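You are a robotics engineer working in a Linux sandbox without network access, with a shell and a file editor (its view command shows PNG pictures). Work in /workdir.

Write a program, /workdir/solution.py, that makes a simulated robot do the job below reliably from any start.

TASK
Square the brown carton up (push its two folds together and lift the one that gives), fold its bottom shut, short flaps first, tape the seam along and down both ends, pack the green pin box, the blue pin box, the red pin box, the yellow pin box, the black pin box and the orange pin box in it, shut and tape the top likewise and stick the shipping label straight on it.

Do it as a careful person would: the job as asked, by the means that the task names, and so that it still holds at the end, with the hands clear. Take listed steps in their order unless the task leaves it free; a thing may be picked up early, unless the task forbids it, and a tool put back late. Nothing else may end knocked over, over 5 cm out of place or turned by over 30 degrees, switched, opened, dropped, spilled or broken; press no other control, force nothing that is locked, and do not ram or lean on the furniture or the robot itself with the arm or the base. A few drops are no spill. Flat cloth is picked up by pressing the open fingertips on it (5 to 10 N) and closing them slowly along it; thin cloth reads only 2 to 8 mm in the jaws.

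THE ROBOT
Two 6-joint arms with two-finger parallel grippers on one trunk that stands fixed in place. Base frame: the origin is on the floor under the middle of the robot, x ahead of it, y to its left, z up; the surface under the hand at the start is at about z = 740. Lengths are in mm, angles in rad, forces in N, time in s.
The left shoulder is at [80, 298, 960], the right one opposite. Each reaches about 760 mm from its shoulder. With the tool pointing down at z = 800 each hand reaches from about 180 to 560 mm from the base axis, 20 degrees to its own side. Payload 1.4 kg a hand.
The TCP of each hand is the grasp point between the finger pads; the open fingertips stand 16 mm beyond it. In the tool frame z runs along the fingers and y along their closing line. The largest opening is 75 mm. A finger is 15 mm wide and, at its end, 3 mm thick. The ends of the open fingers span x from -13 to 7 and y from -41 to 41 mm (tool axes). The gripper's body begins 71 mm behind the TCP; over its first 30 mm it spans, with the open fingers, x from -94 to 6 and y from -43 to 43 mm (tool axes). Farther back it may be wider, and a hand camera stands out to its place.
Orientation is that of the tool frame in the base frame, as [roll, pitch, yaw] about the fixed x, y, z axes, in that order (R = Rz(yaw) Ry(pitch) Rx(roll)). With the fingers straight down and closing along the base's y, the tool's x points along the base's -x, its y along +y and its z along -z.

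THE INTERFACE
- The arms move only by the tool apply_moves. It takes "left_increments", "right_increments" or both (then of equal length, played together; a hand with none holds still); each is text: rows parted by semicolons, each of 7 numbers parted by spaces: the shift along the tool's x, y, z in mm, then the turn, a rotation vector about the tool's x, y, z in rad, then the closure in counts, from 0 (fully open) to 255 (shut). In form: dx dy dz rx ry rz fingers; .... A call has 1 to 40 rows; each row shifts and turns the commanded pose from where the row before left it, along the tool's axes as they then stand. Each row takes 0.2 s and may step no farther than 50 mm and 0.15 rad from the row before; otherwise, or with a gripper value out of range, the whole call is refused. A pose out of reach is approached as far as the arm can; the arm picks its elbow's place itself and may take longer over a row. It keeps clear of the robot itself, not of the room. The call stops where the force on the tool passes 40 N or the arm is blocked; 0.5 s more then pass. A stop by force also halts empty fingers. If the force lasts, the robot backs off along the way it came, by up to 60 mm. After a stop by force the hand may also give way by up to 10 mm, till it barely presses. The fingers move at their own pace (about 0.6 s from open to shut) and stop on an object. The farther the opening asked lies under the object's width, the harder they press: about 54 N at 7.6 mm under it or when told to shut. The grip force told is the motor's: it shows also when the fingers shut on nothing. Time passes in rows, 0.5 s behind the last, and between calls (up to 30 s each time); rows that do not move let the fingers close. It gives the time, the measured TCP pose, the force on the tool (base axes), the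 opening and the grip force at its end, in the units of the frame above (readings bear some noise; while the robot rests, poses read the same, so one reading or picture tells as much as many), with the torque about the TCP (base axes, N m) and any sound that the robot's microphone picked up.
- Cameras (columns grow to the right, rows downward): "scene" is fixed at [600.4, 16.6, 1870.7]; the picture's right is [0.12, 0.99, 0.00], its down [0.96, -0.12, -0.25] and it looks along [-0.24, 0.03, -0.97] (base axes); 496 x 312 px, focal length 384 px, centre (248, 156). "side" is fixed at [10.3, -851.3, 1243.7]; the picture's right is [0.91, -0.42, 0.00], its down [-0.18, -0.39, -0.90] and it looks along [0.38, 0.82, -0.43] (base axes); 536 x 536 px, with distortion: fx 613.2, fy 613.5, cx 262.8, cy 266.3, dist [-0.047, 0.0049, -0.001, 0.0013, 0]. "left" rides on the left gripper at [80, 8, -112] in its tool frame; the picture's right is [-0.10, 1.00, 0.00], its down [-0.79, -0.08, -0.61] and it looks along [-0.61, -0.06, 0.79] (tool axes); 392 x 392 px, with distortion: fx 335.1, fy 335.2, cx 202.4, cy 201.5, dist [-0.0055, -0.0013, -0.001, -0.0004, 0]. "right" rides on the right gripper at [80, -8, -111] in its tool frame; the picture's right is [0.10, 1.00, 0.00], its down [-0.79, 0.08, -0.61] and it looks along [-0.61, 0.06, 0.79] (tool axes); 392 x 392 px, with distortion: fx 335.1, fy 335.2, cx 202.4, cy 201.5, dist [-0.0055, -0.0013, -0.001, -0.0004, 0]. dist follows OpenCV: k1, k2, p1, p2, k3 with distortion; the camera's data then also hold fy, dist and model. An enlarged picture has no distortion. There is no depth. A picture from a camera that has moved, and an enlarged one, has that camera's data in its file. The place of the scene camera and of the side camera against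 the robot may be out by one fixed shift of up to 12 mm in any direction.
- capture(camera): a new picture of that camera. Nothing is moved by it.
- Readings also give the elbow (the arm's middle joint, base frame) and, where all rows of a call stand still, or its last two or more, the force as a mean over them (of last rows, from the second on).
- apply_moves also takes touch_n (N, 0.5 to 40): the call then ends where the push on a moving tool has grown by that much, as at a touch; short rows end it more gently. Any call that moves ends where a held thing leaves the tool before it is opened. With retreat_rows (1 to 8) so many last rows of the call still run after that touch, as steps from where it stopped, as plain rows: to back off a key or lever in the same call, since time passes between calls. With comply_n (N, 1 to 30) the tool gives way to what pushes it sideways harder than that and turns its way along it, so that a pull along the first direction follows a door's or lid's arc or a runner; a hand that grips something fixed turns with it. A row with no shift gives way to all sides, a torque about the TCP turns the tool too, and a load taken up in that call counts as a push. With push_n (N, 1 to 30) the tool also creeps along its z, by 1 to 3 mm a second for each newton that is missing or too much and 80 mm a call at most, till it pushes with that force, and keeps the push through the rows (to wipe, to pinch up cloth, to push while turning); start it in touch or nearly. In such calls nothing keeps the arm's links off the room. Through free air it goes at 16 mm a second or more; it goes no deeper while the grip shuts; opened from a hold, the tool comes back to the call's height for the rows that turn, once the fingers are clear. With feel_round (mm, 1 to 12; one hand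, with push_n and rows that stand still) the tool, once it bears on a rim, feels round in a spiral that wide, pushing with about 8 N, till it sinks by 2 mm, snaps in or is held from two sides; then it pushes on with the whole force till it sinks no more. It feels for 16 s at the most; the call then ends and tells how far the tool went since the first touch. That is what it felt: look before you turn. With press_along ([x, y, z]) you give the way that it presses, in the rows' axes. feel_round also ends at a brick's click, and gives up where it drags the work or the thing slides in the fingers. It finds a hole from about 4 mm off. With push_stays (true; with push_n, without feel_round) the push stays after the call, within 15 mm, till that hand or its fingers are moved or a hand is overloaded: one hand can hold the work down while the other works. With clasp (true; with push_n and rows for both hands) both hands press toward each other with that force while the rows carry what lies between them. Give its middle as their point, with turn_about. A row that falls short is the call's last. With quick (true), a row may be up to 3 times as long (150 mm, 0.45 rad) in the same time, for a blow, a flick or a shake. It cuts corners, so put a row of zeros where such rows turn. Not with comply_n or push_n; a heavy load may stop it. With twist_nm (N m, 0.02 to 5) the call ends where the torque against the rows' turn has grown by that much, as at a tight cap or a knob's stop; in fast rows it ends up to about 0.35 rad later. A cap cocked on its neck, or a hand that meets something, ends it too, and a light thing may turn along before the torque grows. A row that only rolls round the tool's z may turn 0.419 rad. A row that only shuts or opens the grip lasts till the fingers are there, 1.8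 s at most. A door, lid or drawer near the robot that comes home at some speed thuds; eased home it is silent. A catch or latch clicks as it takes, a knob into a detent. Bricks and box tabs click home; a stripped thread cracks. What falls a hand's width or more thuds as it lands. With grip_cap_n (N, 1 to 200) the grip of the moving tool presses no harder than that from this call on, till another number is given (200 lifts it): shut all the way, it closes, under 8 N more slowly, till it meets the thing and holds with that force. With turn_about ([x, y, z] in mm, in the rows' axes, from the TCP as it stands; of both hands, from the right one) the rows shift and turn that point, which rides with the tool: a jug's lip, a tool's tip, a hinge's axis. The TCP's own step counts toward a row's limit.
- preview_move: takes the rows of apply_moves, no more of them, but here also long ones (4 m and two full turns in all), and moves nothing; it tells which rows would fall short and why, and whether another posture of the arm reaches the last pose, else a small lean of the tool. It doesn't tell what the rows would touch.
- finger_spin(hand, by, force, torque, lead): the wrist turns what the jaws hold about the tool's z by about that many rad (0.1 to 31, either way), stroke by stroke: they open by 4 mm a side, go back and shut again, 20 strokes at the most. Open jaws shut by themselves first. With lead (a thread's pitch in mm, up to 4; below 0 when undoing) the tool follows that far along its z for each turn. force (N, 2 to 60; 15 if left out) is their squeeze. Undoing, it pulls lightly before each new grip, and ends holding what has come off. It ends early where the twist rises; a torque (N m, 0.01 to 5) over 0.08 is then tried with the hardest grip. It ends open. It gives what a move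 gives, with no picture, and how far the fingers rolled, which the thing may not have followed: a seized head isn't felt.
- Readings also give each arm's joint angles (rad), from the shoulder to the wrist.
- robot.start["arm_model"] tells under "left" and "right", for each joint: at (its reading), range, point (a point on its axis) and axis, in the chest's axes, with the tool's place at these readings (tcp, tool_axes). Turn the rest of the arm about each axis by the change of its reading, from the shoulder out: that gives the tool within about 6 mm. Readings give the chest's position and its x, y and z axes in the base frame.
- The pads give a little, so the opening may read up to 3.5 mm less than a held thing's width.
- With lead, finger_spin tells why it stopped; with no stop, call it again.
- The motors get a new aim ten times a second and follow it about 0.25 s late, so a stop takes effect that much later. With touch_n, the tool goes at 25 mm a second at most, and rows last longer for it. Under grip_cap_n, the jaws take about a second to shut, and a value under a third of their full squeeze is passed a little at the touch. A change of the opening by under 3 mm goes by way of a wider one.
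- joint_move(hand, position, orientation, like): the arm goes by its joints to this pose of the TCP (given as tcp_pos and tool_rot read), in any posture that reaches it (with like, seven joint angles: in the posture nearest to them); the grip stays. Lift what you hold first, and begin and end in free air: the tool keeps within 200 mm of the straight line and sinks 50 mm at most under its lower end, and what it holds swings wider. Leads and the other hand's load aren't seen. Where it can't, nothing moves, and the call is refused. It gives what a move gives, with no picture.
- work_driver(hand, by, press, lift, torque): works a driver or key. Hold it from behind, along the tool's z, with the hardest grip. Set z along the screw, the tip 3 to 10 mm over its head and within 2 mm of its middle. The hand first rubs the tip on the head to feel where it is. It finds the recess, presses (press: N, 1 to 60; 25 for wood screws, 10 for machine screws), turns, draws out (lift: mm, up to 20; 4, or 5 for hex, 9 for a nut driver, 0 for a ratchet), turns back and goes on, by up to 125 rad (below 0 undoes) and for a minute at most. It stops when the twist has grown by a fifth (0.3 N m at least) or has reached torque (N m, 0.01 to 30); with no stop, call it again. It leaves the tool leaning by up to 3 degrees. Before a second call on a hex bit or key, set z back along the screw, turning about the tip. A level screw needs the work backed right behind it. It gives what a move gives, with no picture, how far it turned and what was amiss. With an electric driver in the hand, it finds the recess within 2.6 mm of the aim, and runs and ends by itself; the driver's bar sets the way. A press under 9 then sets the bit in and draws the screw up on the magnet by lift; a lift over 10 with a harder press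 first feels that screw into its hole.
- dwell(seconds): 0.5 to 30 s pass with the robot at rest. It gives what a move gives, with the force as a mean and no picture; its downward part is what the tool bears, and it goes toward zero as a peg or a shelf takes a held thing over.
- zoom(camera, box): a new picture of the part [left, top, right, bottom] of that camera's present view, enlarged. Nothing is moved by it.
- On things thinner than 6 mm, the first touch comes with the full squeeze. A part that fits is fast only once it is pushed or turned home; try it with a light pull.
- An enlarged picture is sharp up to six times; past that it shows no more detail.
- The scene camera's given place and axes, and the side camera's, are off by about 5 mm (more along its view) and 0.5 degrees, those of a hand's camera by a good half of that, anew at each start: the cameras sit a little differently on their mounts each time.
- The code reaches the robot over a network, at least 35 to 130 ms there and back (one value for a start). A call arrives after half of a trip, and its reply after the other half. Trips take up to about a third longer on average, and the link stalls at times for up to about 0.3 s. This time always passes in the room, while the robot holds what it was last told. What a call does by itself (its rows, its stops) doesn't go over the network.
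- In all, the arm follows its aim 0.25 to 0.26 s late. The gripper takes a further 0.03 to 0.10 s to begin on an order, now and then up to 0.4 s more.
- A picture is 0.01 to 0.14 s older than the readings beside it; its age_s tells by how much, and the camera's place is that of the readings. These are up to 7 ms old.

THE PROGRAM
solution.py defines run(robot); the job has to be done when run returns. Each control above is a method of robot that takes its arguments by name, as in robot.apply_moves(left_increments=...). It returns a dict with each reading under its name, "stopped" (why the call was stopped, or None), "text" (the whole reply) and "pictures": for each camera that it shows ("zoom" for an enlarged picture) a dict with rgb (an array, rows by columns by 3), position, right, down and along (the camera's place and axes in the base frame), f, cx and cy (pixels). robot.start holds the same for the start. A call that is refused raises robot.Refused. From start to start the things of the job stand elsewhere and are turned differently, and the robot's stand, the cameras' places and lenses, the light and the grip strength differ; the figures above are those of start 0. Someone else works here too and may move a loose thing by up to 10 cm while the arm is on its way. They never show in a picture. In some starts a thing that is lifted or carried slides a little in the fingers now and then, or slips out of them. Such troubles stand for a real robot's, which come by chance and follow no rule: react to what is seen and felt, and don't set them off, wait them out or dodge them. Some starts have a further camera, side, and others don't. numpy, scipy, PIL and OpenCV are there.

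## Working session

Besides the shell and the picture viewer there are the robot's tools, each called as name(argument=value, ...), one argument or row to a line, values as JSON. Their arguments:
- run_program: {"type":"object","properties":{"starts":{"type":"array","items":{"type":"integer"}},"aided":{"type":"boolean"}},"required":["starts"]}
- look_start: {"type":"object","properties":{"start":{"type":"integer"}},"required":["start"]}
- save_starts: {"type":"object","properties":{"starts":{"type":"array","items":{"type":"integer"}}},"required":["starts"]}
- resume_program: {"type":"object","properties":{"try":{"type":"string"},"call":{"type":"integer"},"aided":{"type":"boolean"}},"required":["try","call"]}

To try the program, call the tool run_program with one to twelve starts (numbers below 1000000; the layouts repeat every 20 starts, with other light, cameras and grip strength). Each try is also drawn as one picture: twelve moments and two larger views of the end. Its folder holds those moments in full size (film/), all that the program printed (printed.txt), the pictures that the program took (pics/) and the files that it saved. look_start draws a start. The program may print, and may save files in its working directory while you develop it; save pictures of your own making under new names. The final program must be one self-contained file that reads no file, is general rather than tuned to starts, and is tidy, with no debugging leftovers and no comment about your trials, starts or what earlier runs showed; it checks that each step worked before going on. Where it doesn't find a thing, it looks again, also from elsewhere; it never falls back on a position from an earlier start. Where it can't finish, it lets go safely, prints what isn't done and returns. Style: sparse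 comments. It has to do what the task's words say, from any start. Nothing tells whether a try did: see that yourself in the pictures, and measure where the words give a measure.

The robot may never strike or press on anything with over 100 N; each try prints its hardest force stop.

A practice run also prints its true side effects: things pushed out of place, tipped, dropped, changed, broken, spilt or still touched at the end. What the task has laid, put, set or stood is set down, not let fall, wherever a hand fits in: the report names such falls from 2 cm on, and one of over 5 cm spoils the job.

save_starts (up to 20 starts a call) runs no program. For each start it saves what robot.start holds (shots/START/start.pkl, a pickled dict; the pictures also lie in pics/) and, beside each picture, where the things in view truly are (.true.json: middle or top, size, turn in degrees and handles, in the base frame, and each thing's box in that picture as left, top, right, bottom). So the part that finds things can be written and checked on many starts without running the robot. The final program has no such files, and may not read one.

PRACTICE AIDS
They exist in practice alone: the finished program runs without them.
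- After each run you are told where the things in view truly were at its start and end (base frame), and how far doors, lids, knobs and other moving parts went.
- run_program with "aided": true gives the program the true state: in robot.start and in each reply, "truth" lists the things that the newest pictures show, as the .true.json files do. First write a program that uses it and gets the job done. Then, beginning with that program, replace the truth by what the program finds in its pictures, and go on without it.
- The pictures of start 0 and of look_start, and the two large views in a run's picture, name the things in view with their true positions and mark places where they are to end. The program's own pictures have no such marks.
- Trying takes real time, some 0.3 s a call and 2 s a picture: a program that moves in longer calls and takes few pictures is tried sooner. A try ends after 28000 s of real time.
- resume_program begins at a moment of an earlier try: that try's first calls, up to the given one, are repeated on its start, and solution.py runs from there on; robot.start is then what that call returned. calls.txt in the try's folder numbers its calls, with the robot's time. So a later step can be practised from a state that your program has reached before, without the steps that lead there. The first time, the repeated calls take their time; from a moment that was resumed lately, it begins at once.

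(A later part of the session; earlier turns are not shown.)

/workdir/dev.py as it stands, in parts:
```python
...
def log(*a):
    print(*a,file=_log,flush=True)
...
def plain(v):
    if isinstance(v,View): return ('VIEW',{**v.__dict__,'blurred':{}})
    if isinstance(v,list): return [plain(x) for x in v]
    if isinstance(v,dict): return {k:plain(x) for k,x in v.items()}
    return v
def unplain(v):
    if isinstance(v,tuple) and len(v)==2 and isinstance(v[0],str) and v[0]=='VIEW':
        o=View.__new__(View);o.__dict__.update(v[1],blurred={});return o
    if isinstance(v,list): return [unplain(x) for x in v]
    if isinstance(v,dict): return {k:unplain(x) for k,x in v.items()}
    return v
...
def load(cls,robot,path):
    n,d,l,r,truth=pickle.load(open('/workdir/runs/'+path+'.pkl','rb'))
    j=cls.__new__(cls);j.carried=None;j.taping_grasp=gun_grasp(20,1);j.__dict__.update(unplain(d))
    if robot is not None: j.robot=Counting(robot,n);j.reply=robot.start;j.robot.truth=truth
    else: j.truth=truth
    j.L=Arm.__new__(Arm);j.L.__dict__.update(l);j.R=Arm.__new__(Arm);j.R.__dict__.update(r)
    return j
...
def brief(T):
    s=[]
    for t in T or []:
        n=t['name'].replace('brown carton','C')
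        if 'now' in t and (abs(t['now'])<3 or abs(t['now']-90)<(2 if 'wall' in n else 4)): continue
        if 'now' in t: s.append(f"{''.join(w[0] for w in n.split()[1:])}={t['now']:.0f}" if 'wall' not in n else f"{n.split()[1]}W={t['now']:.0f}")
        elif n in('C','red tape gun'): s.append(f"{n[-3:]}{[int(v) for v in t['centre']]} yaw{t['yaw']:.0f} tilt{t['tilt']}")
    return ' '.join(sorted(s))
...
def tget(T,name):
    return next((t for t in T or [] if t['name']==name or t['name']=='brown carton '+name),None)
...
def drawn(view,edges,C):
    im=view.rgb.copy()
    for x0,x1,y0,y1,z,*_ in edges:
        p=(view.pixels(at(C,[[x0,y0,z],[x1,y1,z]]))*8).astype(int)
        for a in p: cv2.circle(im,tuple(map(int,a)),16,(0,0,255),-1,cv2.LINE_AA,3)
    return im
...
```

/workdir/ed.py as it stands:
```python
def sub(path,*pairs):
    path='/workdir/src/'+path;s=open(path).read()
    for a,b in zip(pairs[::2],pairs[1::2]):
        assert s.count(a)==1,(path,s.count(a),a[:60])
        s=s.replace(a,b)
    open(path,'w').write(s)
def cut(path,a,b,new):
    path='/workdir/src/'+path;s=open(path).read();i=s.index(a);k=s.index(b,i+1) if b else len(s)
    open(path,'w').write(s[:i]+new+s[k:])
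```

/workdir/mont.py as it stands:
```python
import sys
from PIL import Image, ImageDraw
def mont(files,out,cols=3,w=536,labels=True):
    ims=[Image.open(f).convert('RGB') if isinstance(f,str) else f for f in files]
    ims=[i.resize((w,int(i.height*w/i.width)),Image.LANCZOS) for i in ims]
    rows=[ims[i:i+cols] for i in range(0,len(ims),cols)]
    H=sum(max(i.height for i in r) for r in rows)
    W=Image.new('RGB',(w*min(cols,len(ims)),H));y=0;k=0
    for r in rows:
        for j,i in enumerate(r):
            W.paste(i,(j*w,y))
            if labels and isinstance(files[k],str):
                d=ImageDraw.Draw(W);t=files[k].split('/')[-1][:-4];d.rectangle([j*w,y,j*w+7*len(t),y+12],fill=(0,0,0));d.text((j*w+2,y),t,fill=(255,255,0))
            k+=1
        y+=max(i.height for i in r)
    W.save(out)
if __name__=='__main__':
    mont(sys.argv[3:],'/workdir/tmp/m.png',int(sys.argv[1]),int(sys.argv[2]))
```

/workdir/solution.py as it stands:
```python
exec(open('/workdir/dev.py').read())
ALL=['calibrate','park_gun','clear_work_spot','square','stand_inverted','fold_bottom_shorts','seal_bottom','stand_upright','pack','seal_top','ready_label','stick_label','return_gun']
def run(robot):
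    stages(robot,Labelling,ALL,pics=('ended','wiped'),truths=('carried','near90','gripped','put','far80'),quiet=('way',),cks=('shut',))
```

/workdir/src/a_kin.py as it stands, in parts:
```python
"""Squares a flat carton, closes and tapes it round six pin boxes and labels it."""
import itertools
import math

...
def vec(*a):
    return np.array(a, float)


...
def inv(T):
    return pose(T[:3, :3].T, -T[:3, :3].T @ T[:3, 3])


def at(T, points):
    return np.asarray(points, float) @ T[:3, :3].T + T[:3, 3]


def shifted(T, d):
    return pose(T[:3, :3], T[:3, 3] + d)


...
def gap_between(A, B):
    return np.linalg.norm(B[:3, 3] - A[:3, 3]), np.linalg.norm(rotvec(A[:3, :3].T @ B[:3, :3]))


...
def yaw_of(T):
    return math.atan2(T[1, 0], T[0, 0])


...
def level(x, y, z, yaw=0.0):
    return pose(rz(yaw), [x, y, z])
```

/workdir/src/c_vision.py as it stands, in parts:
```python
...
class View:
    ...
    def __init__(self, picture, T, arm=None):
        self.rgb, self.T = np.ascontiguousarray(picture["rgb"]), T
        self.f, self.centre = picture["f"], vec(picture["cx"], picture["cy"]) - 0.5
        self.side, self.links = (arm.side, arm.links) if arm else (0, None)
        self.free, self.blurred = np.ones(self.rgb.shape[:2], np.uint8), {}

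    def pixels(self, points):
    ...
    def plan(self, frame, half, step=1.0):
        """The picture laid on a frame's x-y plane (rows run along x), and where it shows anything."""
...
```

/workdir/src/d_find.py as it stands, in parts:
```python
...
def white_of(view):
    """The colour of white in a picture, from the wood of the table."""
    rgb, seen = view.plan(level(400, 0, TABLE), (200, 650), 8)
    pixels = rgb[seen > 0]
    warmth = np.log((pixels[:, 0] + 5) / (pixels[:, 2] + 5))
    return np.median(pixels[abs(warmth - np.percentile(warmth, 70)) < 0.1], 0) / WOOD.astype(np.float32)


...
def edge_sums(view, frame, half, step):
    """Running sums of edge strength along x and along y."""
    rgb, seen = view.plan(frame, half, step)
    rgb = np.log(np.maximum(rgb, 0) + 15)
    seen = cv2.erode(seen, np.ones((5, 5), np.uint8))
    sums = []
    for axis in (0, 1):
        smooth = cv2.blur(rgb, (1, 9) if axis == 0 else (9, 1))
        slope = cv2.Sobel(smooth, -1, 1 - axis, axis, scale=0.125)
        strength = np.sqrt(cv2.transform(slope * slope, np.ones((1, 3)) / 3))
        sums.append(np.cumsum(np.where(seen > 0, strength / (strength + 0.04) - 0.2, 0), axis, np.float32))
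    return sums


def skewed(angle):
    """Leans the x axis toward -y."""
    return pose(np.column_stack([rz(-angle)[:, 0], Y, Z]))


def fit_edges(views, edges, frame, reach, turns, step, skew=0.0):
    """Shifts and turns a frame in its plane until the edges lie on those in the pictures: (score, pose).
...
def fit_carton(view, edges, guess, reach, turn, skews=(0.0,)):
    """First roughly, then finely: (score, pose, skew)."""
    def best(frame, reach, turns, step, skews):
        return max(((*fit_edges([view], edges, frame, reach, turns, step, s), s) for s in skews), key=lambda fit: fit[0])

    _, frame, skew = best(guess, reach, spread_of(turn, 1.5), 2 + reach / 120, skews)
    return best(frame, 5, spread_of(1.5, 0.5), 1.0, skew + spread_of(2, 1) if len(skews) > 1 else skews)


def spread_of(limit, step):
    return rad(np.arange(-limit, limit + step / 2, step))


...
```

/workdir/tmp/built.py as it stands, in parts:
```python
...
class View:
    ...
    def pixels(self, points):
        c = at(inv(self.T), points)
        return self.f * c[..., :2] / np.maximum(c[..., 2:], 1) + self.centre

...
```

```bash
cd /workdir && echo == 44; grep -n "" runs/059_start44/log.txt | awk -F: '{print}' | grep -B9 -A12 "roller did not meet" | cut -c1-230; echo == 55; grep -A22 "CHECKPOINT stand_inv" runs/059_start55/log.txt | cut -c1-230; echo == 56;  grep -A22 "CHECKPOINT square" runs/059_start56/log.txt | cut -c1-250; for s in 53 59; do grep -B3 -A3 thud runs/059_start$s/log.txt | cut -c1-330; done
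```

```text
== 44
39:299s #165 far80 [7.7 41.6 184.5] C[261, -200, 869] yaw-60 tilt90 backW=92 lbf=96 leftW=88 rbf=96
40:301s #166 far90 [26.6 42.6 184.6] 
41:310s #171 near90 [26.3 42.6 184.6] [-24.8 -58.9 181.2] C[260, -200, 869] yaw-60 tilt90 backW=92 lbf=96 leftW=88 rbf=96 rightW=88
42:CHECKPOINT shut173 call 173 t 313.2
43:313s #173 shut [0.2 42.5 184.9] 
44:317s #175 locate 0 (0.21) 0.00 <328,-154,740|29.5> from <336,-156,740|28.1> C[260, -200, 869] yaw-60 tilt90 backW=92 lbf=96 leftW=88 rbf=96
45:327s #180 above 0.24 True 
46:350s #192 roll -92 12 [-19.5 -117.3 -12.2] [9.7 14.0 0.0] 1 
47:351s #193 roll -92 12 [-22.8 -118.4 -16.7] [14.0 14.0 0.0] 1 
48:351s #195 failed the roller did not meet the flaps C[261, -200, 869] yaw-60 tilt90 backW=92 gun[378, -289, 1027] yaw-89 tilt82 lbf=96 leftW=88 rbf=96 box[208, 188, 755]t0 box[288, 354, 755]t0 box[316, 188, 755]t0 box[529, 259, 
49:   SOUND 196 ['heard: snap']
50:385s #210 locate 0 (0.39) 0.00 <328,-150,740|29.0> from <328,-154,740|29.5> C[260, -195, 869] yaw-60 tilt90 bbf=53 fbf=53 gun[194, -551, 769] yaw-14 tilt0 rbf=95
51:398s #216 pressed down [-1.4 38.0 186.4] 
52:409s #221 above 0.13 True 
53:   STOP 222 stopped in row 4 (right hand): the force on the tool changed by as muc [-0.1, 0.8, 3.2] [0.4, -0.4, 1.0]
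54:412s #224 failed the hand met something over the tape gun C[268, -209, 869] yaw-60 tilt90 backW=92 bbf=74 fbf=74 gun[194, -564, 769] yaw12 tilt0 lbf=96 leftW=88 rbf=95 box[208, 188, 755]t0 box[288, 354, 755]t0 box[316, 188, 755
55:430s #231 locate 0 (0.40) 0.00 <337,-162,740|29.9> from <328,-150,740|29.0> C[268, -209, 869] yaw-60 tilt90 bbf=53 fbf=53 gun[193, -564, 769] yaw12 tilt0 rbf=95
56:445s #239 pressed down [-3.4 40.8 186.3] 
57:454s #245 above 1.00 True 
58:474s #255 roll -92 12 [-2.0 -90.9 10.7] [1.0 -0.7 0.0] 3 
59:475s #256 roll -92 12 [-1.0 -91.5 10.5] [1.5 -1.0 0.0] 3 
60:476s #257 roll -100 28 [5.9 -102.6 27.8] [1.5 -1.0 0.0] 3 
== 55
CHECKPOINT stand_inverted call 123 t 201.9
202s #123 clasp (((81.50,(55,50),0),0.93),((-81.50,(70,35),0),1.00)) 0.93 
212s #127 drawing 2.60 2.40 
223s #134 locate 0 (0.37) -1.00 <341,-36,740|0.9> from <335,-40,740|0.0> C[253, -39, 869] yaw-89 tilt90 gun[257, -542, 769] yaw35 tilt0
230s #137 shorts 40 
232s #138 shorts 80 
236s #141 creased 8.30 9.10 
243s #145 locate 0 (0.47,0.38) 0.00 <341,-35,740|0.9> from <341,-36,740|0.9> C[254, -33, 869] yaw-89 tilt90 gun[257, -542, 769] yaw35 tilt0
CHECKPOINT fold_bottom_shorts call 145 t 242.9
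243s #146 locate 0 (0.47) 0.00 <341,-35,740|0.7> from <341,-35,740|0.9> C[254, -33, 869] yaw-89 tilt90 gun[257, -542, 769] yaw35 tilt0
243s #146 clasp (81.50,0,50) 0.90 
255s #152 drawing 3.20 
268s #159 locate 0 (0.40) 0.00 <336,-148,740|30.6> from <357,-143,740|33.4> C[283, -179, 869] yaw-57 tilt90 gun[257, -542, 769] yaw35 tilt0 rightW=88
268s #159 clasp (81.50,0,50) 0.90 
276s #163 drawing 0.10 
276s #165 failed the fingers missed the flap C[283, -179, 869] yaw-57 tilt90 backW=92 bbf=-9 leftW=88 rightW=88 box[270, 356, 755]t0 box[215, 266, 755]t0 box[411, 194, 755]t0 box[257, 178, 755]t0 box[545, 170, 755]t0 box[399, 295,
285s #170 locate 0 (0.41) 0.00 <336,-148,740|30.5> from <336,-148,740|30.6> C[283, -179, 869] yaw-57 tilt90 gun[257, -542, 769] yaw35 tilt0 rightW=88
285s #170 clasp (81.50,0,50) 0.90 
295s #176 drawing 0.20 
295s #178 failed the fingers missed the flap C[283, -178, 869] yaw-57 tilt90 backW=92 bbf=-9 leftW=88 rightW=88 box[270, 356, 755]t0 box[215, 266, 755]t0 box[411, 194, 755]t0 box[257, 178, 755]t0 box[545, 170, 755]t0 box[399, 295,
304s #183 locate 0 (0.41) 0.00 <336,-147,740|30.2> from <336,-148,740|30.5> C[283, -178, 869] yaw-57 tilt90 gun[257, -542, 769] yaw35 tilt0 rightW=88
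304s #183 clasp (81.50,0,50) 0.90 
313s #187 drawing 0.10 
== 56
CHECKPOINT square call 97 t 177.8
178s #97 clasp right (0,45,20) 0.47 
189s #101 drawing 2.70 
201s #110 carried 2.50 C[262, -36, 869] yaw-90 tilt90 backW=99 leftW=81 rightW=81
208s #114 locate 0 (0.42) 8.00 <338,-44,740|0.1> from <335,-40,740|0.0> C[261, -36, 869] yaw-90 tilt90 gun[347, -446, 769] yaw55 tilt0 rightW=81
CHECKPOINT stand_inverted call 114 t 208.2
208s #114 clasp (((-81.50,(70,35),0),1.00),((81.50,(55,50),0),0.93)) 0.93 
219s #118 drawing 2.30 2.40 
232s #125 locate 0 (0.37) 2.00 <338,-38,740|0.0> from <335,-40,740|0.0> C[259, -42, 869] yaw-90 tilt90 gun[347, -446, 769] yaw55 tilt0
240s #129 shorts 40 
   TEXT 130 left hand out of reach, approached as far as the arm can: row 6 (row 6: the arm would meet the other arm; short by 7.0 mm and 0.0 rad)
242s #130 shorts 80 
   STOP 131 stopped in row 2 (left hand): the arm was blocked (hand on something o [-0.1, 1.0, 2.8] [0.6, -1.6, 1.6]
243s #133 failed stopped in row 2 (left hand): the arm was blocked (hand on something outside); the command C[260, -43, 869] yaw-90 tilt90 lbf=63 rbf=70 box[323, 270, 755]t0 box[353, 371, 755]t0 box[494, 281, 755]t0 box[464, 395, 755]t0 box[580, 313,
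254s #140 locate 1 (0.23,0.32) 0.00 <300,-30,740|0.1> from <338,-38,740|0.0> C[264, -62, 869] yaw-86 tilt90 gun[347, -446, 769] yaw55 tilt0 rbf=29 rightW=86
254s #141 locate 1 (0.23,0.32,0.24,0.30) 0.00 <300,-30,740|0.1> from <338,-38,740|0.0> C[264, -62, 869] yaw-86 tilt90 gun[347, -446, 769] yaw55 tilt0 rbf=29 rightW=86
267s #145 shorts 40 
   TEXT 146 right hand out of reach, approached as far as the arm can: row 5 (row 5: the arm would meet the other arm; short by 4.0 mm and 0.0 rad)
269s #146 shorts 80 
   STOP 147 stopped in row 2 (left hand): the arm was blocked (hand on something o [-0.5, 3.9, 0.9] [-0.3, -3.4, 1.0]
270s #149 failed stopped in row 2 (left hand): the arm was blocked (hand on something outside); the command C[306, -33, 869] yaw-89 tilt89 fbf=-28 lbf=33 leftW=83 rbf=29 rightW=83 box[323, 270, 755]t0 box[353, 371, 755]t0 box[494, 281, 755]t0 box[464
281s #156 locate 0 (0.22,0.21) 5.00 <321,-49,740|-0.5> from <300,-30,740|0.1> C[301, -55, 869] yaw-88 tilt90 gun[347, -446, 769] yaw55 tilt0 rbf=29 rightW=83
281s #157 locate 0 (0.22,0.21,0.22,0.20) 5.00 <321,-49,740|-0.5> from <300,-30,740|0.1> C[301, -55, 869] yaw-88 tilt90 gun[347, -446, 769] yaw55 tilt0 rbf=29 rightW=83
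573s #325 boxseen 0.68 <0,1,0|-0.5> 
578s #329 gripped blue 43.40 C[405, 6, 790] yaw-52 tilt90 gun[313, -329, 769] yaw-65 tilt0 leftW=88
   STOP 330 stopped in row 30 (left hand): the held thing left the tool; the comma [-1.1, 0.3, 0.5] [-0.8, -0.2, 0.3]
   SOUND 330 ['heard: thud']
585s #332 failed stopped in row 30 (left hand): the held thing left the tool; the commanded pose is now the C[405, 6, 790] yaw-52 tilt90 leftW=88 box[405, -80, 762]t0 box[408, 149, 755]t0 box[352, 324, 755]t0 box[429, 436, 755]t0 box[471, 329, 755]t0 box[538, 463, 755]t0
603s #348 failed the blue pin box was not found C[405, 6, 790] yaw-52 tilt90 gun[313, -329, 769] yaw-65 tilt0 leftW=88 box[405, -80, 762]t0 box[408, 149, 755]t0 box[352, 324, 755]t0 box[429, 436, 755]t0 box[471, 329, 755]t0 box[538, 463, 755]t0
619s #359 failed the blue pin box was not found C[405, 6, 790] yaw-52 tilt90 gun[313, -329, 769] yaw-65 tilt0 leftW=88 box[405, -80, 762]t0 box[408, 149, 755]t0 box[352, 324, 755]t0 box[429, 436, 755]t0 box[471, 329, 755]t0 box[538, 463, 755]t0
722s #414 boxseen 0.69 <1,-2,0|-0.4> 
728s #419 gripped black 43.50 C[418, 16, 790] yaw-48 tilt90
   STOP 420 stopped in row 16 (left hand): the held thing left the tool; the comma [0.2, -0.1, 0.1] [0.7, 0.3, -0.5]
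   SOUND 420 ['heard: thud']
732s #422 failed stopped in row 16 (left hand): the held thing left the tool; the commanded pose is now the C[418, 16, 790] yaw-48 tilt90 leftW=88 box[424, -66, 762]t0 box[367, -3, 762]t5 box[381, -110, 762]t0 box[322, -46, 762]t5 box[442, 260, 755]t0 box[598, 459, 755]t0
750s #438 failed the black pin box was not found C[418, 16, 790] yaw-48 tilt90 box[424, -66, 762]t0 box[367, -3, 762]t5 box[381, -110, 762]t0 box[322, -46, 762]t5 box[442, 260, 755]t0 box[598, 459, 755]t0
768s #450 failed the black pin box was not found C[418, 16, 790] yaw-48 tilt90 box[424, -66, 762]t0 box[367, -3, 762]t5 box[381, -110, 762]t0 box[322, -46, 762]t5 box[442, 260, 755]t0 box[598, 459, 755]t0
```

```bash
cd /workdir && cat > tmp/v.py <<'EOF'
exec(open('/workdir/dev.py').read())
from mont import mont
def show(f):
    v,e,C,C0,T=pickle.load(open(f,'rb'));v=unplain(v);return Image.fromarray(drawn(v,e,C))
ims=[show('runs/059_start55/v_159.pkl'),show('runs/059_start56/v_140.pkl')]
ims+=[Image.open(sorted(_g.glob('runs/059_start%d/s*_failed.png'%k))[1]).crop((150,60,420,230)) for k in (53,59)]
mont(ims,'tmp/m.png',2,700)
EOF
rm -f tmp/m.png; PYTHONPATH=. python3 tmp/v.py; ls runs/059_start53/pics | tail -12; ls runs/059_start49/pics | tail -8; sed -n 188,196p runs/059_start44/calls.txt | cut -c1-300
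```

```text
429_zoom.json
429_zoom.png
431_zoom.json
431_zoom.png
432_zoom.json
432_zoom.png
433_scene.json
433_scene.png
434_zoom.json
434_zoom.png
435_scene.json
435_scene.png
045_zoom.json
045_zoom.png
048_zoom.json
048_zoom.png
049_zoom.json
049_zoom.png
050_scene.json
050_scene.png
188 345.2 s apply_moves
189 346.1 s apply_moves
190 347.0 s apply_moves
191 347.9 s apply_moves
192 349.6 s apply_moves
193 351.0 s apply_moves
194 351.1 s zoom
195 351.6 s capture
196 352.9 s apply_movesTraceback (most recent call last):
  File "/workdir/tmp/v.py", line 1, in <module>
    exec(open('/workdir/dev.py').read())
    ~~~~^^^^^^^^^^^^^^^^^^^^^^^^^^^^^^^^
  File "<string>", line 3, in <module>
  File "/workdir/src/a_kin.py", line 5, in <module>
    import cv2
ModuleNotFoundError: No module named 'cv2'
```

View /workdir/tmp/m.png

```text
The path /workdir/tmp/m.png does not exist. Please provide a valid path.
```

```bash
cd /workdir && echo $PYTHONPATH; sed -i 's/^from mont import mont/sys.path.insert(0,"\/workdir");from mont import mont/' tmp/v.py; python3 tmp/v.py
```

```text
(no output)
```

View /workdir/tmp/m.png

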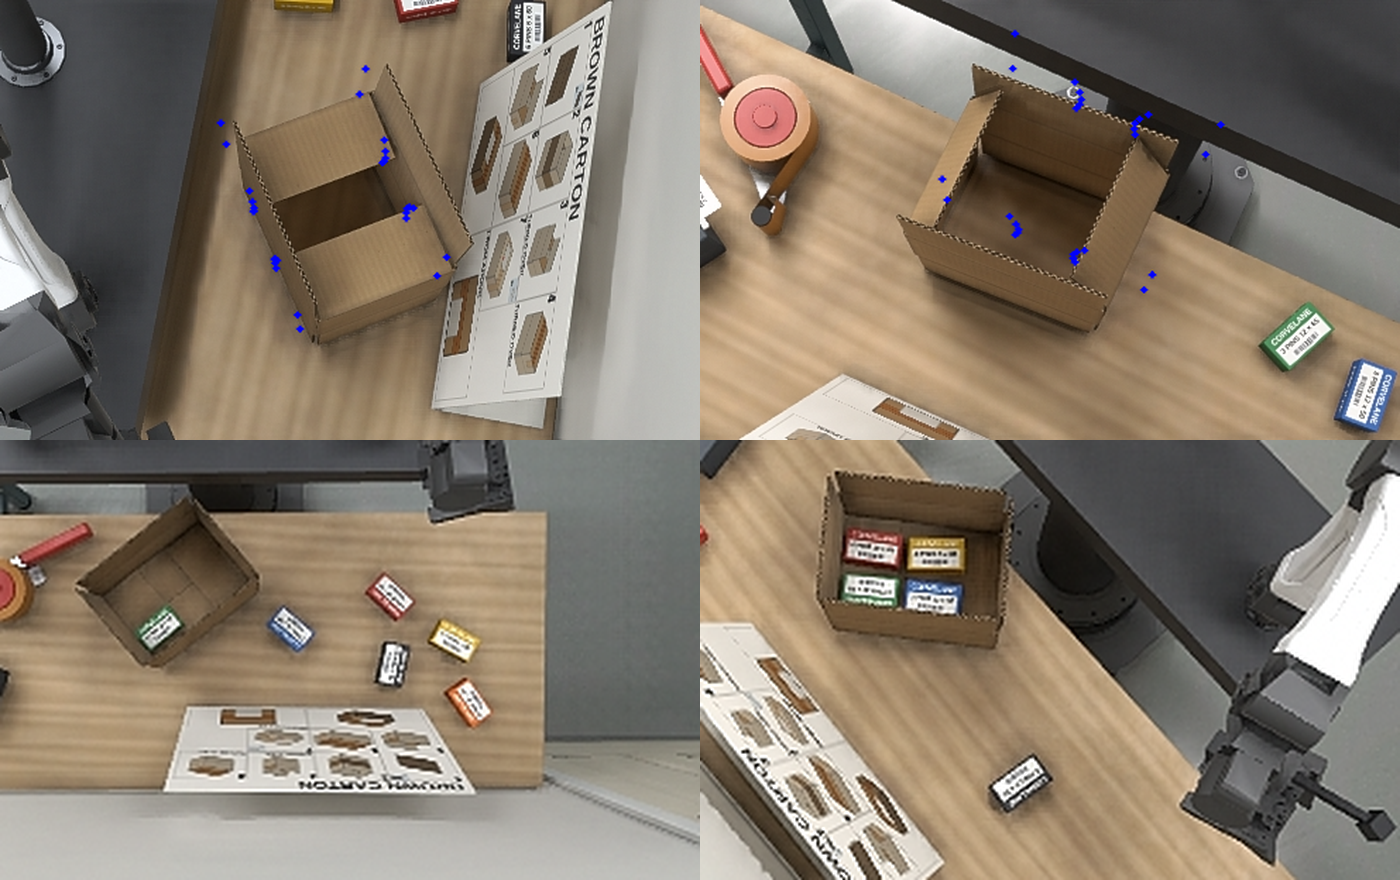

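```bash
cd /workdir && cat > t_loc.py <<'EOF'
exec(open('/workdir/dev.py').read())
SH={'SQ':SQUARED,'IO':INVERTED_OPEN,'IS':INVERTED_SHUT,'CR':CREASED,'SIDE':ON_ITS_SIDE,'UO':UPRIGHT_OPEN,'US':UPRIGHT_SHUT}
def kind(e):
    z=e[0][4];n=len(e)
    if n>30: return 'AJI' if z>150 else 'AJU'
    if n==5 and z in(180,102): return 'CHI' if z>150 else 'CHU'
    if n==5 and z==165: return 'SIDE'
    if n==4: return {256:'IO',180:'IS',179:'UO',102:'US'}[int(z)]
    if z==256: return 'CR'
    return 'TUBE'
def truth_pose(T,k):
    t=tget(T,'brown carton')
    if t is None: return None
    y=rad(t['yaw']+90);c=np.array(t['centre'][:2]);u=vec(math.cos(y),math.sin(y))
    if k in('IO','IS','CR','AJI','CHI'): c=c+81.5*u if abs(t['centre'][2]-869)<5 else None
    elif k in('UO','US','AJU','CHU'): c=c-81.5*u if abs(t['centre'][2]-790)<5 else None
    else: c=None
    return None if c is None else level(*c,TABLE,y)
if __name__=='__main__':
  rows=[]
  for d in sorted(_g.glob('runs/05[389]_start*')):
    rr=[]
    for f in sorted(_g.glob(d+'/v_*.pkl'),key=lambda f:int(f.split('v_')[1][:-4])):
        v,e,C,C0,T=pickle.load(open(f,'rb'));k=kind(e);P=truth_pose(T,k)
        if P is not None and v[1]['side']==0: rr.append((f,k,P,C,C0))
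    if len(rr)<3: continue
    off=np.median([C[:3,3]-P[:3,3] for f,k,P,C,C0 in rr],0)
    for f,k,P,C,C0 in rr: rows.append((f,k,shifted(P,off),C,C0))
  pickle.dump(rows,open('tmp/loc.pkl','wb'))
  for k in sorted({r[1] for r in rows}):
    E=np.array([[*(inv(P)@C)[:2,3],deg(yaw_of(inv(P)@C))] for f,kk,P,C,C0 in rows if kk==k]);d=np.hypot(E[:,0],E[:,1])
    print(k,len(E),'med',np.median(E,0),'mad',np.median(abs(E-np.median(E,0)),0),'>7:',(d>7).sum(),'>12:',(d>12).sum(),[(f[5:].replace('_start','_').replace('/v_',':')[:-4],int(x)) for (f,x) in zip([r[0] for r in rows if r[1]==k],d) if x>9][:14])
EOF
python3 t_loc.py
```

```text
AJI 24 med [-1.3 -0.1 -0.2] mad [1.1 1.6 0.3] >7: 7 >12: 7 [('058_28:285', 12), ('058_28:318', 32), ('058_29:184', 52), ('058_29:199', 47), ('058_29:213', 34), ('058_29:226', 33), ('058_29:240', 46)]
AJU 12 med [-0.5  0.6  0.1] mad [0.6 0.8 0.2] >7: 1 >12: 1 [('059_51:562', 40)]
CHI 27 med [-0.3  1.2 -0.2] mad [1.  1.2 0.3] >7: 0 >12: 0 []
CHU 11 med [-0.6  2.2  0. ] mad [1.8 2.  0.3] >7: 0 >12: 0 []
CR 108 med [ 0.4  0.3 -1.1] mad [0.9 0.7 0.8] >7: 5 >12: 4 [('059_55:145', 22), ('059_55:146', 22), ('059_56:140', 23), ('059_56:141', 23)]
IO 55 med [ 0.3 -1.1 -0.2] mad [1.5 5.9 0.3] >7: 28 >12: 23 [('058_20:115', 20), ('058_21:104', 17), ('058_22:154', 15), ('058_23:113', 13), ('058_24:123', 18), ('058_25:112', 18), ('058_26:144', 13), ('058_27:125', 18), ('058_28:117', 19), ('058_29:119', 11), ('058_30:150', 10), ('058_31:107', 10), ('059_40:114', 17), ('059_42:130', 15)]
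IS 53 med [-0.7 -0.1 -0.1] mad [1.  1.3 0.3] >7: 0 >12: 0 []
UO 253 med [ 0.  -0.5  0.2] mad [0.5 0.6 0.4] >7: 4 >12: 4 [('058_22:336', 13), ('058_22:337', 14), ('059_46:331', 33), ('059_46:334', 32)]
US 35 med [-1.6  1.1  0.1] mad [1.5 1.4 0.2] >7: 0 >12: 0 []
```

```bash
cd /workdir && cat > tmp/v.py <<'EOF'
__name__='x'
exec(open('/workdir/t_loc.py').read())
from mont import mont
rows={r[0]:r for r in pickle.load(open('tmp/loc.pkl','rb'))}
def feet(view,C):
    u,v,_=at(inv(C),view.T[:3,3])
    return [(s*82,s*82,-110,110,0) for s in(-1,1) if s*u>130]+[(-80,80,s*112,s*112,0) for s in(-1,1) if s*v>160]
ims=[]
for n in '058_28:285 058_28:318 058_29:184 058_29:213 059_51:562 059_55:159 059_56:140 058_22:336 059_46:331'.split():
    a,b=n.split(':');f=f"runs/{a.replace('_','_start')}/v_{b}.pkl";_,k,P,C,C0=rows[f]
    v,e,C,C0,T=pickle.load(open(f,'rb'));v=unplain(v)
    if '55' in a: P=shifted(truth_pose(T,k),vec(5,2,0))
    sc=lambda F,e:fit_edges([v],e,F,4,spread_of(1.5,.5),1.)[0]
    print(n,k,'cam',at(inv(P),v.T[:3,3]),'wrong',round(sc(C,e),2),'true',round(sc(P,e),2),'| feet',len(feet(v,P)),round(sc(C,e+feet(v,P)),2),round(sc(P,e+feet(v,P)),2),'prior',gap_between(C0,P)[0].round(),gap_between(C0,C)[0].round())
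    im=v.rgb.copy()
    for F,c in((C,(255,0,0)),(P,(0,0,255))):
        for x0,x1,y0,y1,z,*_ in e[:4]:
            p=v.pixels(at(F,[[x0,y0,z],[x1,y1,z]])).astype(int)
            for q in p: cv2.circle(im,tuple(map(int,q)),2,c,-1)
    ims.append(Image.fromarray(im))
mont(ims,'tmp/m.png',3,520)
EOF
python3 tmp/v.py
```

```text
058_28:285 AJI cam [   2.6  358.8 1434.1] wrong 0.08 true 0.44 | feet 1 0.08 0.44 prior 30.0 42.0
058_28:318 AJI cam [ 255.2  262.4 1434.1] wrong 0.06 true 0.44 | feet 2 0.04 0.38 prior 33.0 27.0
058_29:184 AJI cam [-178.8  302.8 1099.5] wrong 0.34 true 0.32 | feet 2 0.26 0.3 prior 18.0 35.0
058_29:213 AJI cam [-279.   281.9 1099.5] wrong 0.37 true 0.38 | feet 2 0.29 0.35 prior 67.0 36.0
059_51:562 AJU cam [ 420.6  299.9 1420.3] wrong 0.37 true 0.39 | feet 2 0.28 0.39 prior 8.0 36.0
059_55:159 CR cam [-201.8 -311.3 1494.7] wrong 0.41 true 0.37 | feet 2 0.32 0.29 prior 10.0 21.0
059_56:140 CR cam [ 306.    74.8 1129.5] wrong 0.32 true 0.11 | feet 1 0.25 0.09 prior 40.0 39.0
058_22:336 UO cam [-220.9   36.  1140.3] wrong 0.41 true 0.4 | feet 1 0.29 0.33 prior 5.0 13.0
059_46:331 UO cam [-338.2 -505.2 1418.9] wrong 0.25 true 0.31 | feet 2 0.19 0.33 prior 6.0 28.0
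```

View /workdir/tmp/m.png

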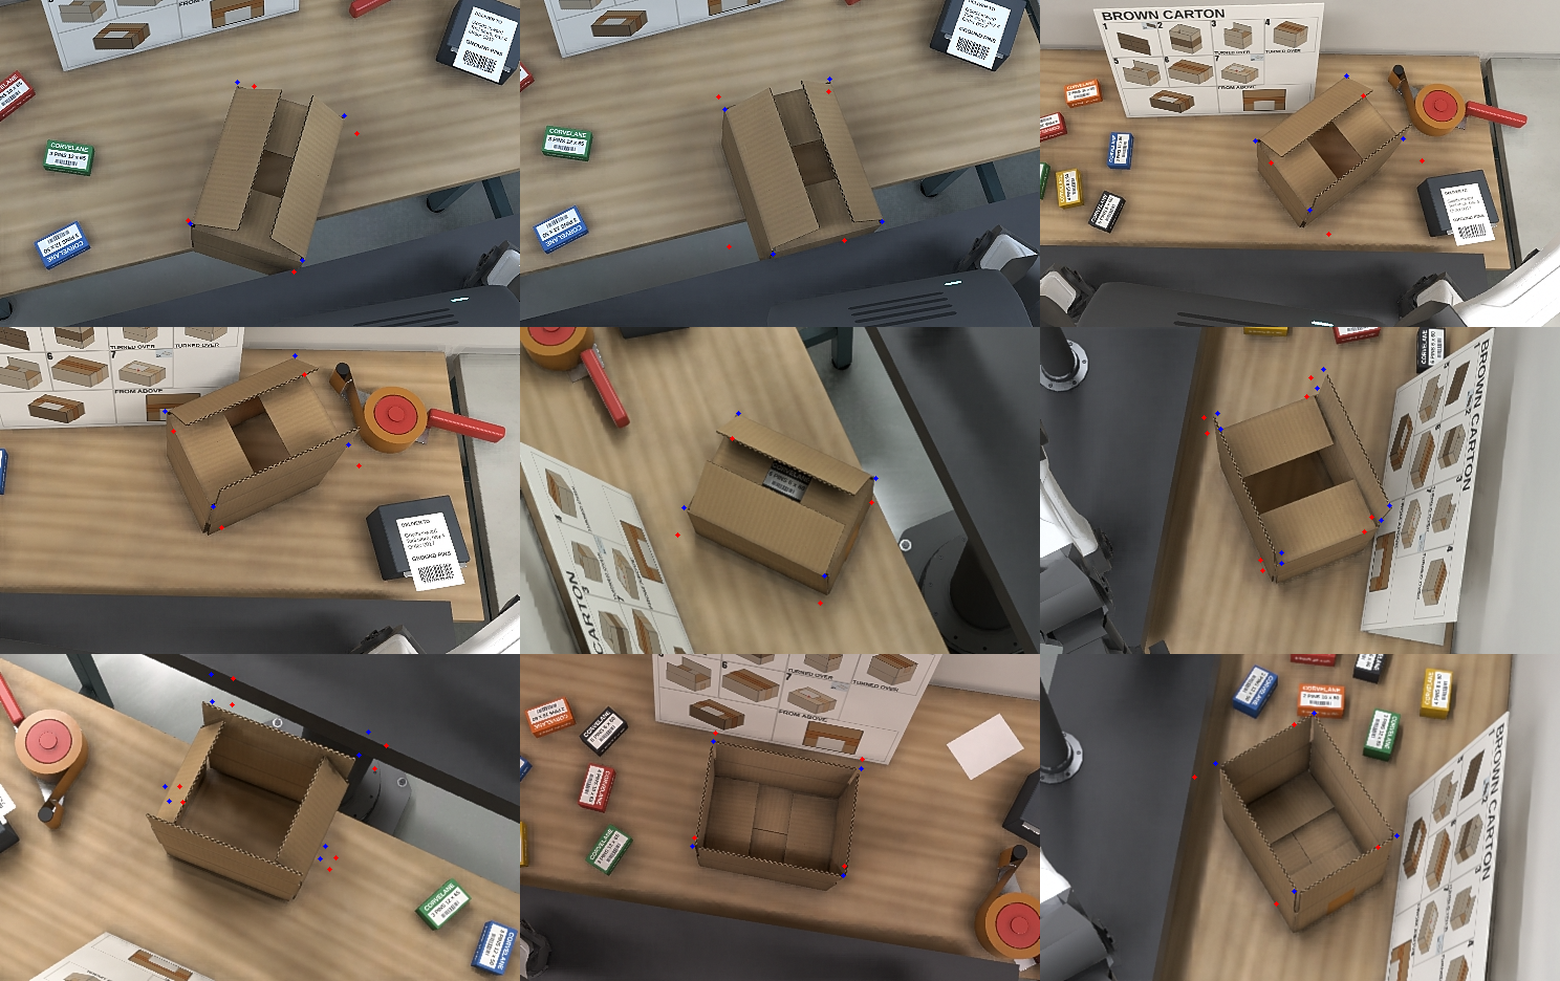

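```bash
cd /workdir && cat > tmp/v.py <<'EOF'
__name__='x'
exec(open('/workdir/t_loc.py').read())
from mont import mont
ims=[]
for n in '058_29:184 059_51:562 059_55:159 059_46:331 058_28:285 058_22:336'.split():
    a,b=n.split(':');f=f"runs/{a.replace('_','_start')}/v_{b}.pkl"
    v,e,C,C0,T=pickle.load(open(f,'rb'));v=unplain(v)
    mm=(inv(v.T)@C)[2,3]/v.f
    g=np.log(v.rgb.astype(np.float32).mean(2)+15)
    g=cv2.GaussianBlur(g,(0,0),0.6)
    gx,gy=cv2.Sobel(g,-1,1,0,scale=.125),cv2.Sobel(g,-1,0,1,scale=.125)
    B=lambda x:cv2.GaussianBlur(x,(0,0),2.5/mm)
    a,b,c=B(gx*gx),B(gy*gy),B(gx*gy)
    m=np.sqrt(np.maximum((a+b)/2-np.sqrt(((a-b)/2)**2+c*c),0))/mm
    print(n,v.rgb.shape,round(mm,2),np.percentile(m,[50,80,95,99])*100)
    ims.append(Image.fromarray(np.uint8(255*m/(m+.03))))
mont(ims,'tmp/m.png',3,500)
EOF
python3 tmp/v.py
```

```text
058_29:184 (312, 496, 3) 2.26 [0.2 0.6 2.5 6.2]
059_51:562 (312, 496, 3) 1.59 [0.2 0.6 2.  5.8]
059_55:159 (312, 496, 3) 1.75 [0.2 0.7 3.  6.8]
059_46:331 (312, 496, 3) 1.65 [0.2 0.8 2.9 5.6]
058_28:285 (312, 496, 3) 1.7 [0.2 0.6 3.4 8.1]
058_22:336 (312, 496, 3) 1.84 [0.2 0.7 2.7 5.1]
```

View /workdir/tmp/m.png

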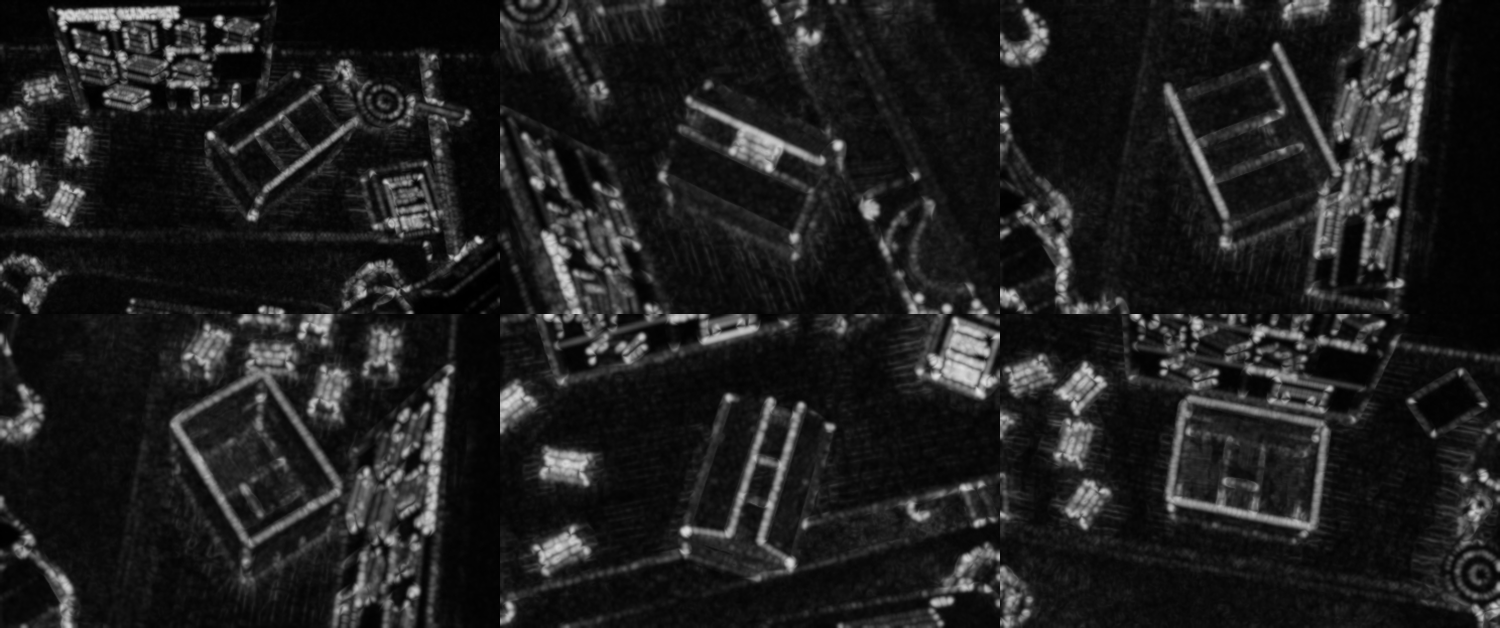

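```bash
cd /workdir && cat > tmp/e.py <<'EOF'
from ed import *
sub('c_vision.py','''        self.free, self.blurred = np.ones(self.rgb.shape[:2], np.uint8), {}
''','''        self.free, self.blurred, self.flutes = np.ones(self.rgb.shape[:2], np.uint8), {}, None
''')
sub('d_find.py','''    seen = cv2.erode(seen, np.ones((5, 5), np.uint8))
    sums = []
''','''    seen = cv2.erode(seen, np.ones((5, 5), np.uint8))
    bonus = view.flutes.plan(frame, half, step)[0] if view.flutes else 0
    sums = []
''','strength / (strength + 0.04) - 0.2, 0)','strength / (strength + 0.04) - 0.2 + bonus, 0)',
'''def skewed(angle):''','''def flutes_in(view, distance):
    """The view with a picture of the brown dashes that cut edges of corrugated card show."""
    scale = view.f / distance
    rgb = np.log(view.rgb / white_of(view) + np.float32(0.06))
    grey = cv2.GaussianBlur(rgb.mean(2), (0, 0), 0.6)
    x, y = cv2.Sobel(grey, -1, 1, 0, scale=scale / 8), cv2.Sobel(grey, -1, 0, 1, scale=scale / 8)
    a, b, c, warmth = (cv2.GaussianBlur(m, (0, 0), 2.5 * scale) for m in (x * x, y * y, x * y, rgb[..., 0] - rgb[..., 2]))
    dashes = np.sqrt(np.maximum((a + b) / 2 - np.hypot((a - b) / 2, c), 0))
    flutes = copy.copy(view)
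    flutes.rgb, flutes.blurred = FLUTE * np.clip(dashes / 0.025 - 0.2, 0, 1) * np.clip(warmth / 0.2 - 0.3, 0, 1), {}
    return flutes


FLUTE = 0.35


def skewed(angle):''','''    _, frame, skew = best(guess, reach,''','''    view.flutes = view.flutes or flutes_in(view, (inv(view.T) @ guess)[2, 3] - 150)
    _, frame, skew = best(guess, reach,''')
sub('a_kin.py','import itertools\n','import copy\nimport itertools\n')
EOF
python3 tmp/e.py; sed -i "s/return ('VIEW',{\*\*v.__dict__,'blurred':{}})/return ('VIEW',{**v.__dict__,'blurred':{},'flutes':None})/; s/o.__dict__.update(v\[1\],blurred={})/o.__dict__.update(v[1],blurred={},flutes=None)/" dev.py
cat > t_loc2.py <<'EOF'
__name__='x'
exec(open('/workdir/t_loc.py').read())
import collections
cv2.setNumThreads(1)
rows=pickle.load(open('tmp/loc.pkl','rb'));cnt=collections.Counter();out=[]
part=int(sys.argv[1]);VAR=[eval(a) for a in sys.argv[2:]]
def feet(view,C):
    u,v,_=at(inv(C),view.T[:3,3])
    return [(s*82,s*82,-110,110,0) for s in(-1,1) if s*u>130]+[(-80,80,s*112,s*112,0) for s in(-1,1) if s*v>160]
sel=[]
for f,k,P,C,C0 in rows:
    key=(f.split('/')[1],k);cnt[key]+=1;bad=gap_between(P,C)[0]>9
    if k=='IO' or '059_start56' in f: continue
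    if '059_start55' in f:
        T=pickle.load(open(f,'rb'))[-1];P=shifted(truth_pose(T,k),vec(5,2,0));bad=False
    if bad or cnt[key] in(1,3): sel.append((f,k,P,C0))
for f,k,P,C0 in sel[part::2]:
    v,e,C,C0,T=pickle.load(open(f,'rb'));r=[]
    for FLUTE,ft in VAR:
        w=unplain(v);ee=e+(feet(w,P) if ft else [])
        s,F,_=fit_carton(w,ee,P@level(7,-5,0,.03),60,6)
        # best rival
        riv=max(fit_edges([w],ee,P@level(x,y,0),13,spread_of(3,1.5),2.3)[0] for x in(-48,-24,0,24,48) for y in(-24,0,24) if x or y)
        s0=fit_edges([w],ee,P,5,spread_of(3,1.5),2.3)[0]
        r.append((s,gap_between(P,F)[0],s0-riv))
    out.append((f,k,r))
pickle.dump(out,open(f'tmp/loc2_{part}.pkl','wb'))
EOF
cat > tmp/rep.py <<'EOF'
import pickle,numpy as np
o=sum((pickle.load(open(f'/workdir/tmp/loc2_{p}.pkl','rb')) for p in(0,1)),[])
for k in sorted({x[1] for x in o}):
    R=np.array([x[2] for x in o if x[1]==k]);print(k,len(R))
    for i in range(R.shape[1]): print('   ',i,'score min/med %.2f %.2f'%(R[:,i,0].min(),np.median(R[:,i,0])),'err med %.1f'%np.median(R[:,i,1]),'>7:',(R[:,i,1]>7).sum(),'margin min/10%%/med %.2f %.2f %.2f'%(R[:,i,2].min(),np.percentile(R[:,i,2],10),np.median(R[:,i,2])))
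EOF
export OMP_NUM_THREADS=1 OPENBLAS_NUM_THREADS=1; time (for p in 0 1; do timeout 560 python3 t_loc2.py $p "(0,0)" "(.35,0)" "(.35,1)" & done; wait); python3 tmp/rep.py
```

```text
real	9m20.035s
user	17m53.453s
sys	0m4.893s
Traceback (most recent call last):
  File "/workdir/tmp/rep.py", line 2, in <module>
    o=sum((pickle.load(open(f'/workdir/tmp/loc2_{p}.pkl','rb')) for p in(0,1)),[])
  File "/workdir/tmp/rep.py", line 2, in <genexpr>
    o=sum((pickle.load(open(f'/workdir/tmp/loc2_{p}.pkl','rb')) for p in(0,1)),[])
                       ~~~~^^^^^^^^^^^^^^^^^^^^^^^^^^^^^^^^^^^
FileNotFoundError: [Errno 2] No such file or directory: '/workdir/tmp/loc2_0.pkl'
```

```bash
cd /workdir && python3 - <<'EOF'
s=open('t_loc2.py').read()
i=s.index('for f,k,P,C0 in sel[part::2]')
s=s[:i]+'''src=open('src/d_find.py').read();a=src.index('def fit_edges');b=src.index('def fit_carton')
exec(src[a:b].replace('    peak = np.array(','    global SC;SC=scores\\n    peak = np.array('))
t0=time.time()
for f,k,P,C0 in sel[part::2]:
    v,e,C,C0,T=pickle.load(open(f,'rb'));r=[];w=unplain(v)
    FLUTE=1.;fl=flutes_in(w,(inv(w.T)@P)[2,3]-150);base=fl.rgb
    for F_,ft in VAR:
        ee=e+(feet(w,P) if ft else []);fl.rgb=base*np.float32(F_);fl.blurred={};w.flutes=fl
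        s,F=fit_edges([w],ee,P,58,[0.],2.3);M=SC[0];n=len(M)//2;d=np.hypot(*(np.mgrid[-n:n+1,-n:n+1]*2.3))
        r.append((M[d<6].max(),gap_between(P,F)[0],M[d<6].max()-M[d>12].max()))
    out.append((f,k,r))
    if time.time()-t0>150: break
print(len(out),len(sel)//2)
pickle.dump(out,open(f'tmp/loc2_{part}.pkl','wb'))
'''
open('t_loc2.py','w').write(s)
EOF
export OMP_NUM_THREADS=1 OPENBLAS_NUM_THREADS=1; time (for p in 0 1; do timeout 260 python3 t_loc2.py $p "(0,0)" "(.35,0)" "(.35,1)" "(.7,1)" & done; wait); python3 tmp/rep.py
```

```text
106 106
107 106
AJI 15
    0 score min/med 0.35 0.46 err med 3.3 >7: 4 margin min/10%/med -0.05 -0.03 0.04
    1 score min/med 0.52 0.55 err med 3.2 >7: 6 margin min/10%/med -0.09 -0.06 0.05
    2 score min/med 0.47 0.54 err med 2.3 >7: 1 margin min/10%/med -0.01 0.00 0.07
    3 score min/med 0.55 0.64 err med 3.1 >7: 4 margin min/10%/med -0.04 -0.02 0.10
AJU 7
    0 score min/med 0.44 0.46 err med 1.9 >7: 1 margin min/10%/med -0.02 0.01 0.05
    1 score min/med 0.57 0.64 err med 1.9 >7: 1 margin min/10%/med -0.04 0.01 0.07
    2 score min/med 0.55 0.64 err med 1.7 >7: 0 margin min/10%/med 0.06 0.06 0.12
    3 score min/med 0.66 0.82 err med 1.6 >7: 0 margin min/10%/med 0.05 0.07 0.15
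CHI 27
    0 score min/med 0.21 0.27 err med 2.1 >7: 0 margin min/10%/med 0.01 0.03 0.07
    1 score min/med 0.25 0.32 err med 1.8 >7: 0 margin min/10%/med 0.02 0.04 0.07
    2 score min/med 0.25 0.35 err med 2.2 >7: 0 margin min/10%/med 0.04 0.06 0.08
    3 score min/med 0.30 0.41 err med 2.2 >7: 0 margin min/10%/med 0.05 0.07 0.09
CHU 11
    0 score min/med 0.21 0.28 err med 2.9 >7: 1 margin min/10%/med 0.01 0.02 0.04
    1 score min/med 0.26 0.34 err med 2.9 >7: 0 margin min/10%/med 0.01 0.03 0.05
    2 score min/med 0.28 0.37 err med 3.1 >7: 1 margin min/10%/med 0.02 0.03 0.06
    3 score min/med 0.31 0.43 err med 3.2 >7: 0 margin min/10%/med 0.03 0.04 0.07
CR 56
    0 score min/med 0.39 0.48 err med 2.5 >7: 1 margin min/10%/med -0.02 0.05 0.10
    1 score min/med 0.54 0.69 err med 2.6 >7: 0 margin min/10%/med 0.10 0.16 0.20
    2 score min/med 0.50 0.64 err med 2.4 >7: 0 margin min/10%/med 0.08 0.14 0.19
    3 score min/med 0.65 0.81 err med 2.2 >7: 0 margin min/10%/med 0.14 0.18 0.24
IS 27
    0 score min/med 0.34 0.43 err med 1.7 >7: 0 margin min/10%/med 0.06 0.08 0.12
    1 score min/med 0.40 0.53 err med 1.6 >7: 0 margin min/10%/med 0.07 0.11 0.15
    2 score min/med 0.39 0.52 err med 2.1 >7: 0 margin min/10%/med 0.12 0.13 0.16
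    3 score min/med 0.44 0.58 err med 2.0 >7: 0 margin min/10%/med 0.14 0.16 0.20
UO 50
    0 score min/med 0.33 0.46 err med 1.6 >7: 3 margin min/10%/med -0.06 0.02 0.07
    1 score min/med 0.62 0.79 err med 1.4 >7: 0 margin min/10%/med 0.08 0.15 0.21
    2 score min/med 0.60 0.71 err med 1.6 >7: 0 margin min/10%/med 0.05 0.11 0.18
    3 score min/med 0.79 0.97 err med 1.6 >7: 0 margin min/10%/med 0.10 0.17 0.27
US 20
    0 score min/med 0.34 0.43 err med 3.0 >7: 0 margin min/10%/med 0.03 0.07 0.10
    1 score min/med 0.40 0.51 err med 2.4 >7: 0 margin min/10%/med 0.01 0.10 0.13
    2 score min/med 0.43 0.52 err med 2.6 >7: 0 margin min/10%/med 0.07 0.10 0.13
    3 score min/med 0.49 0.60 err med 2.4 >7: 0 margin min/10%/med 0.09 0.13 0.16
real	0m21.015s
user	0m37.884s
sys	0m1.317s
```

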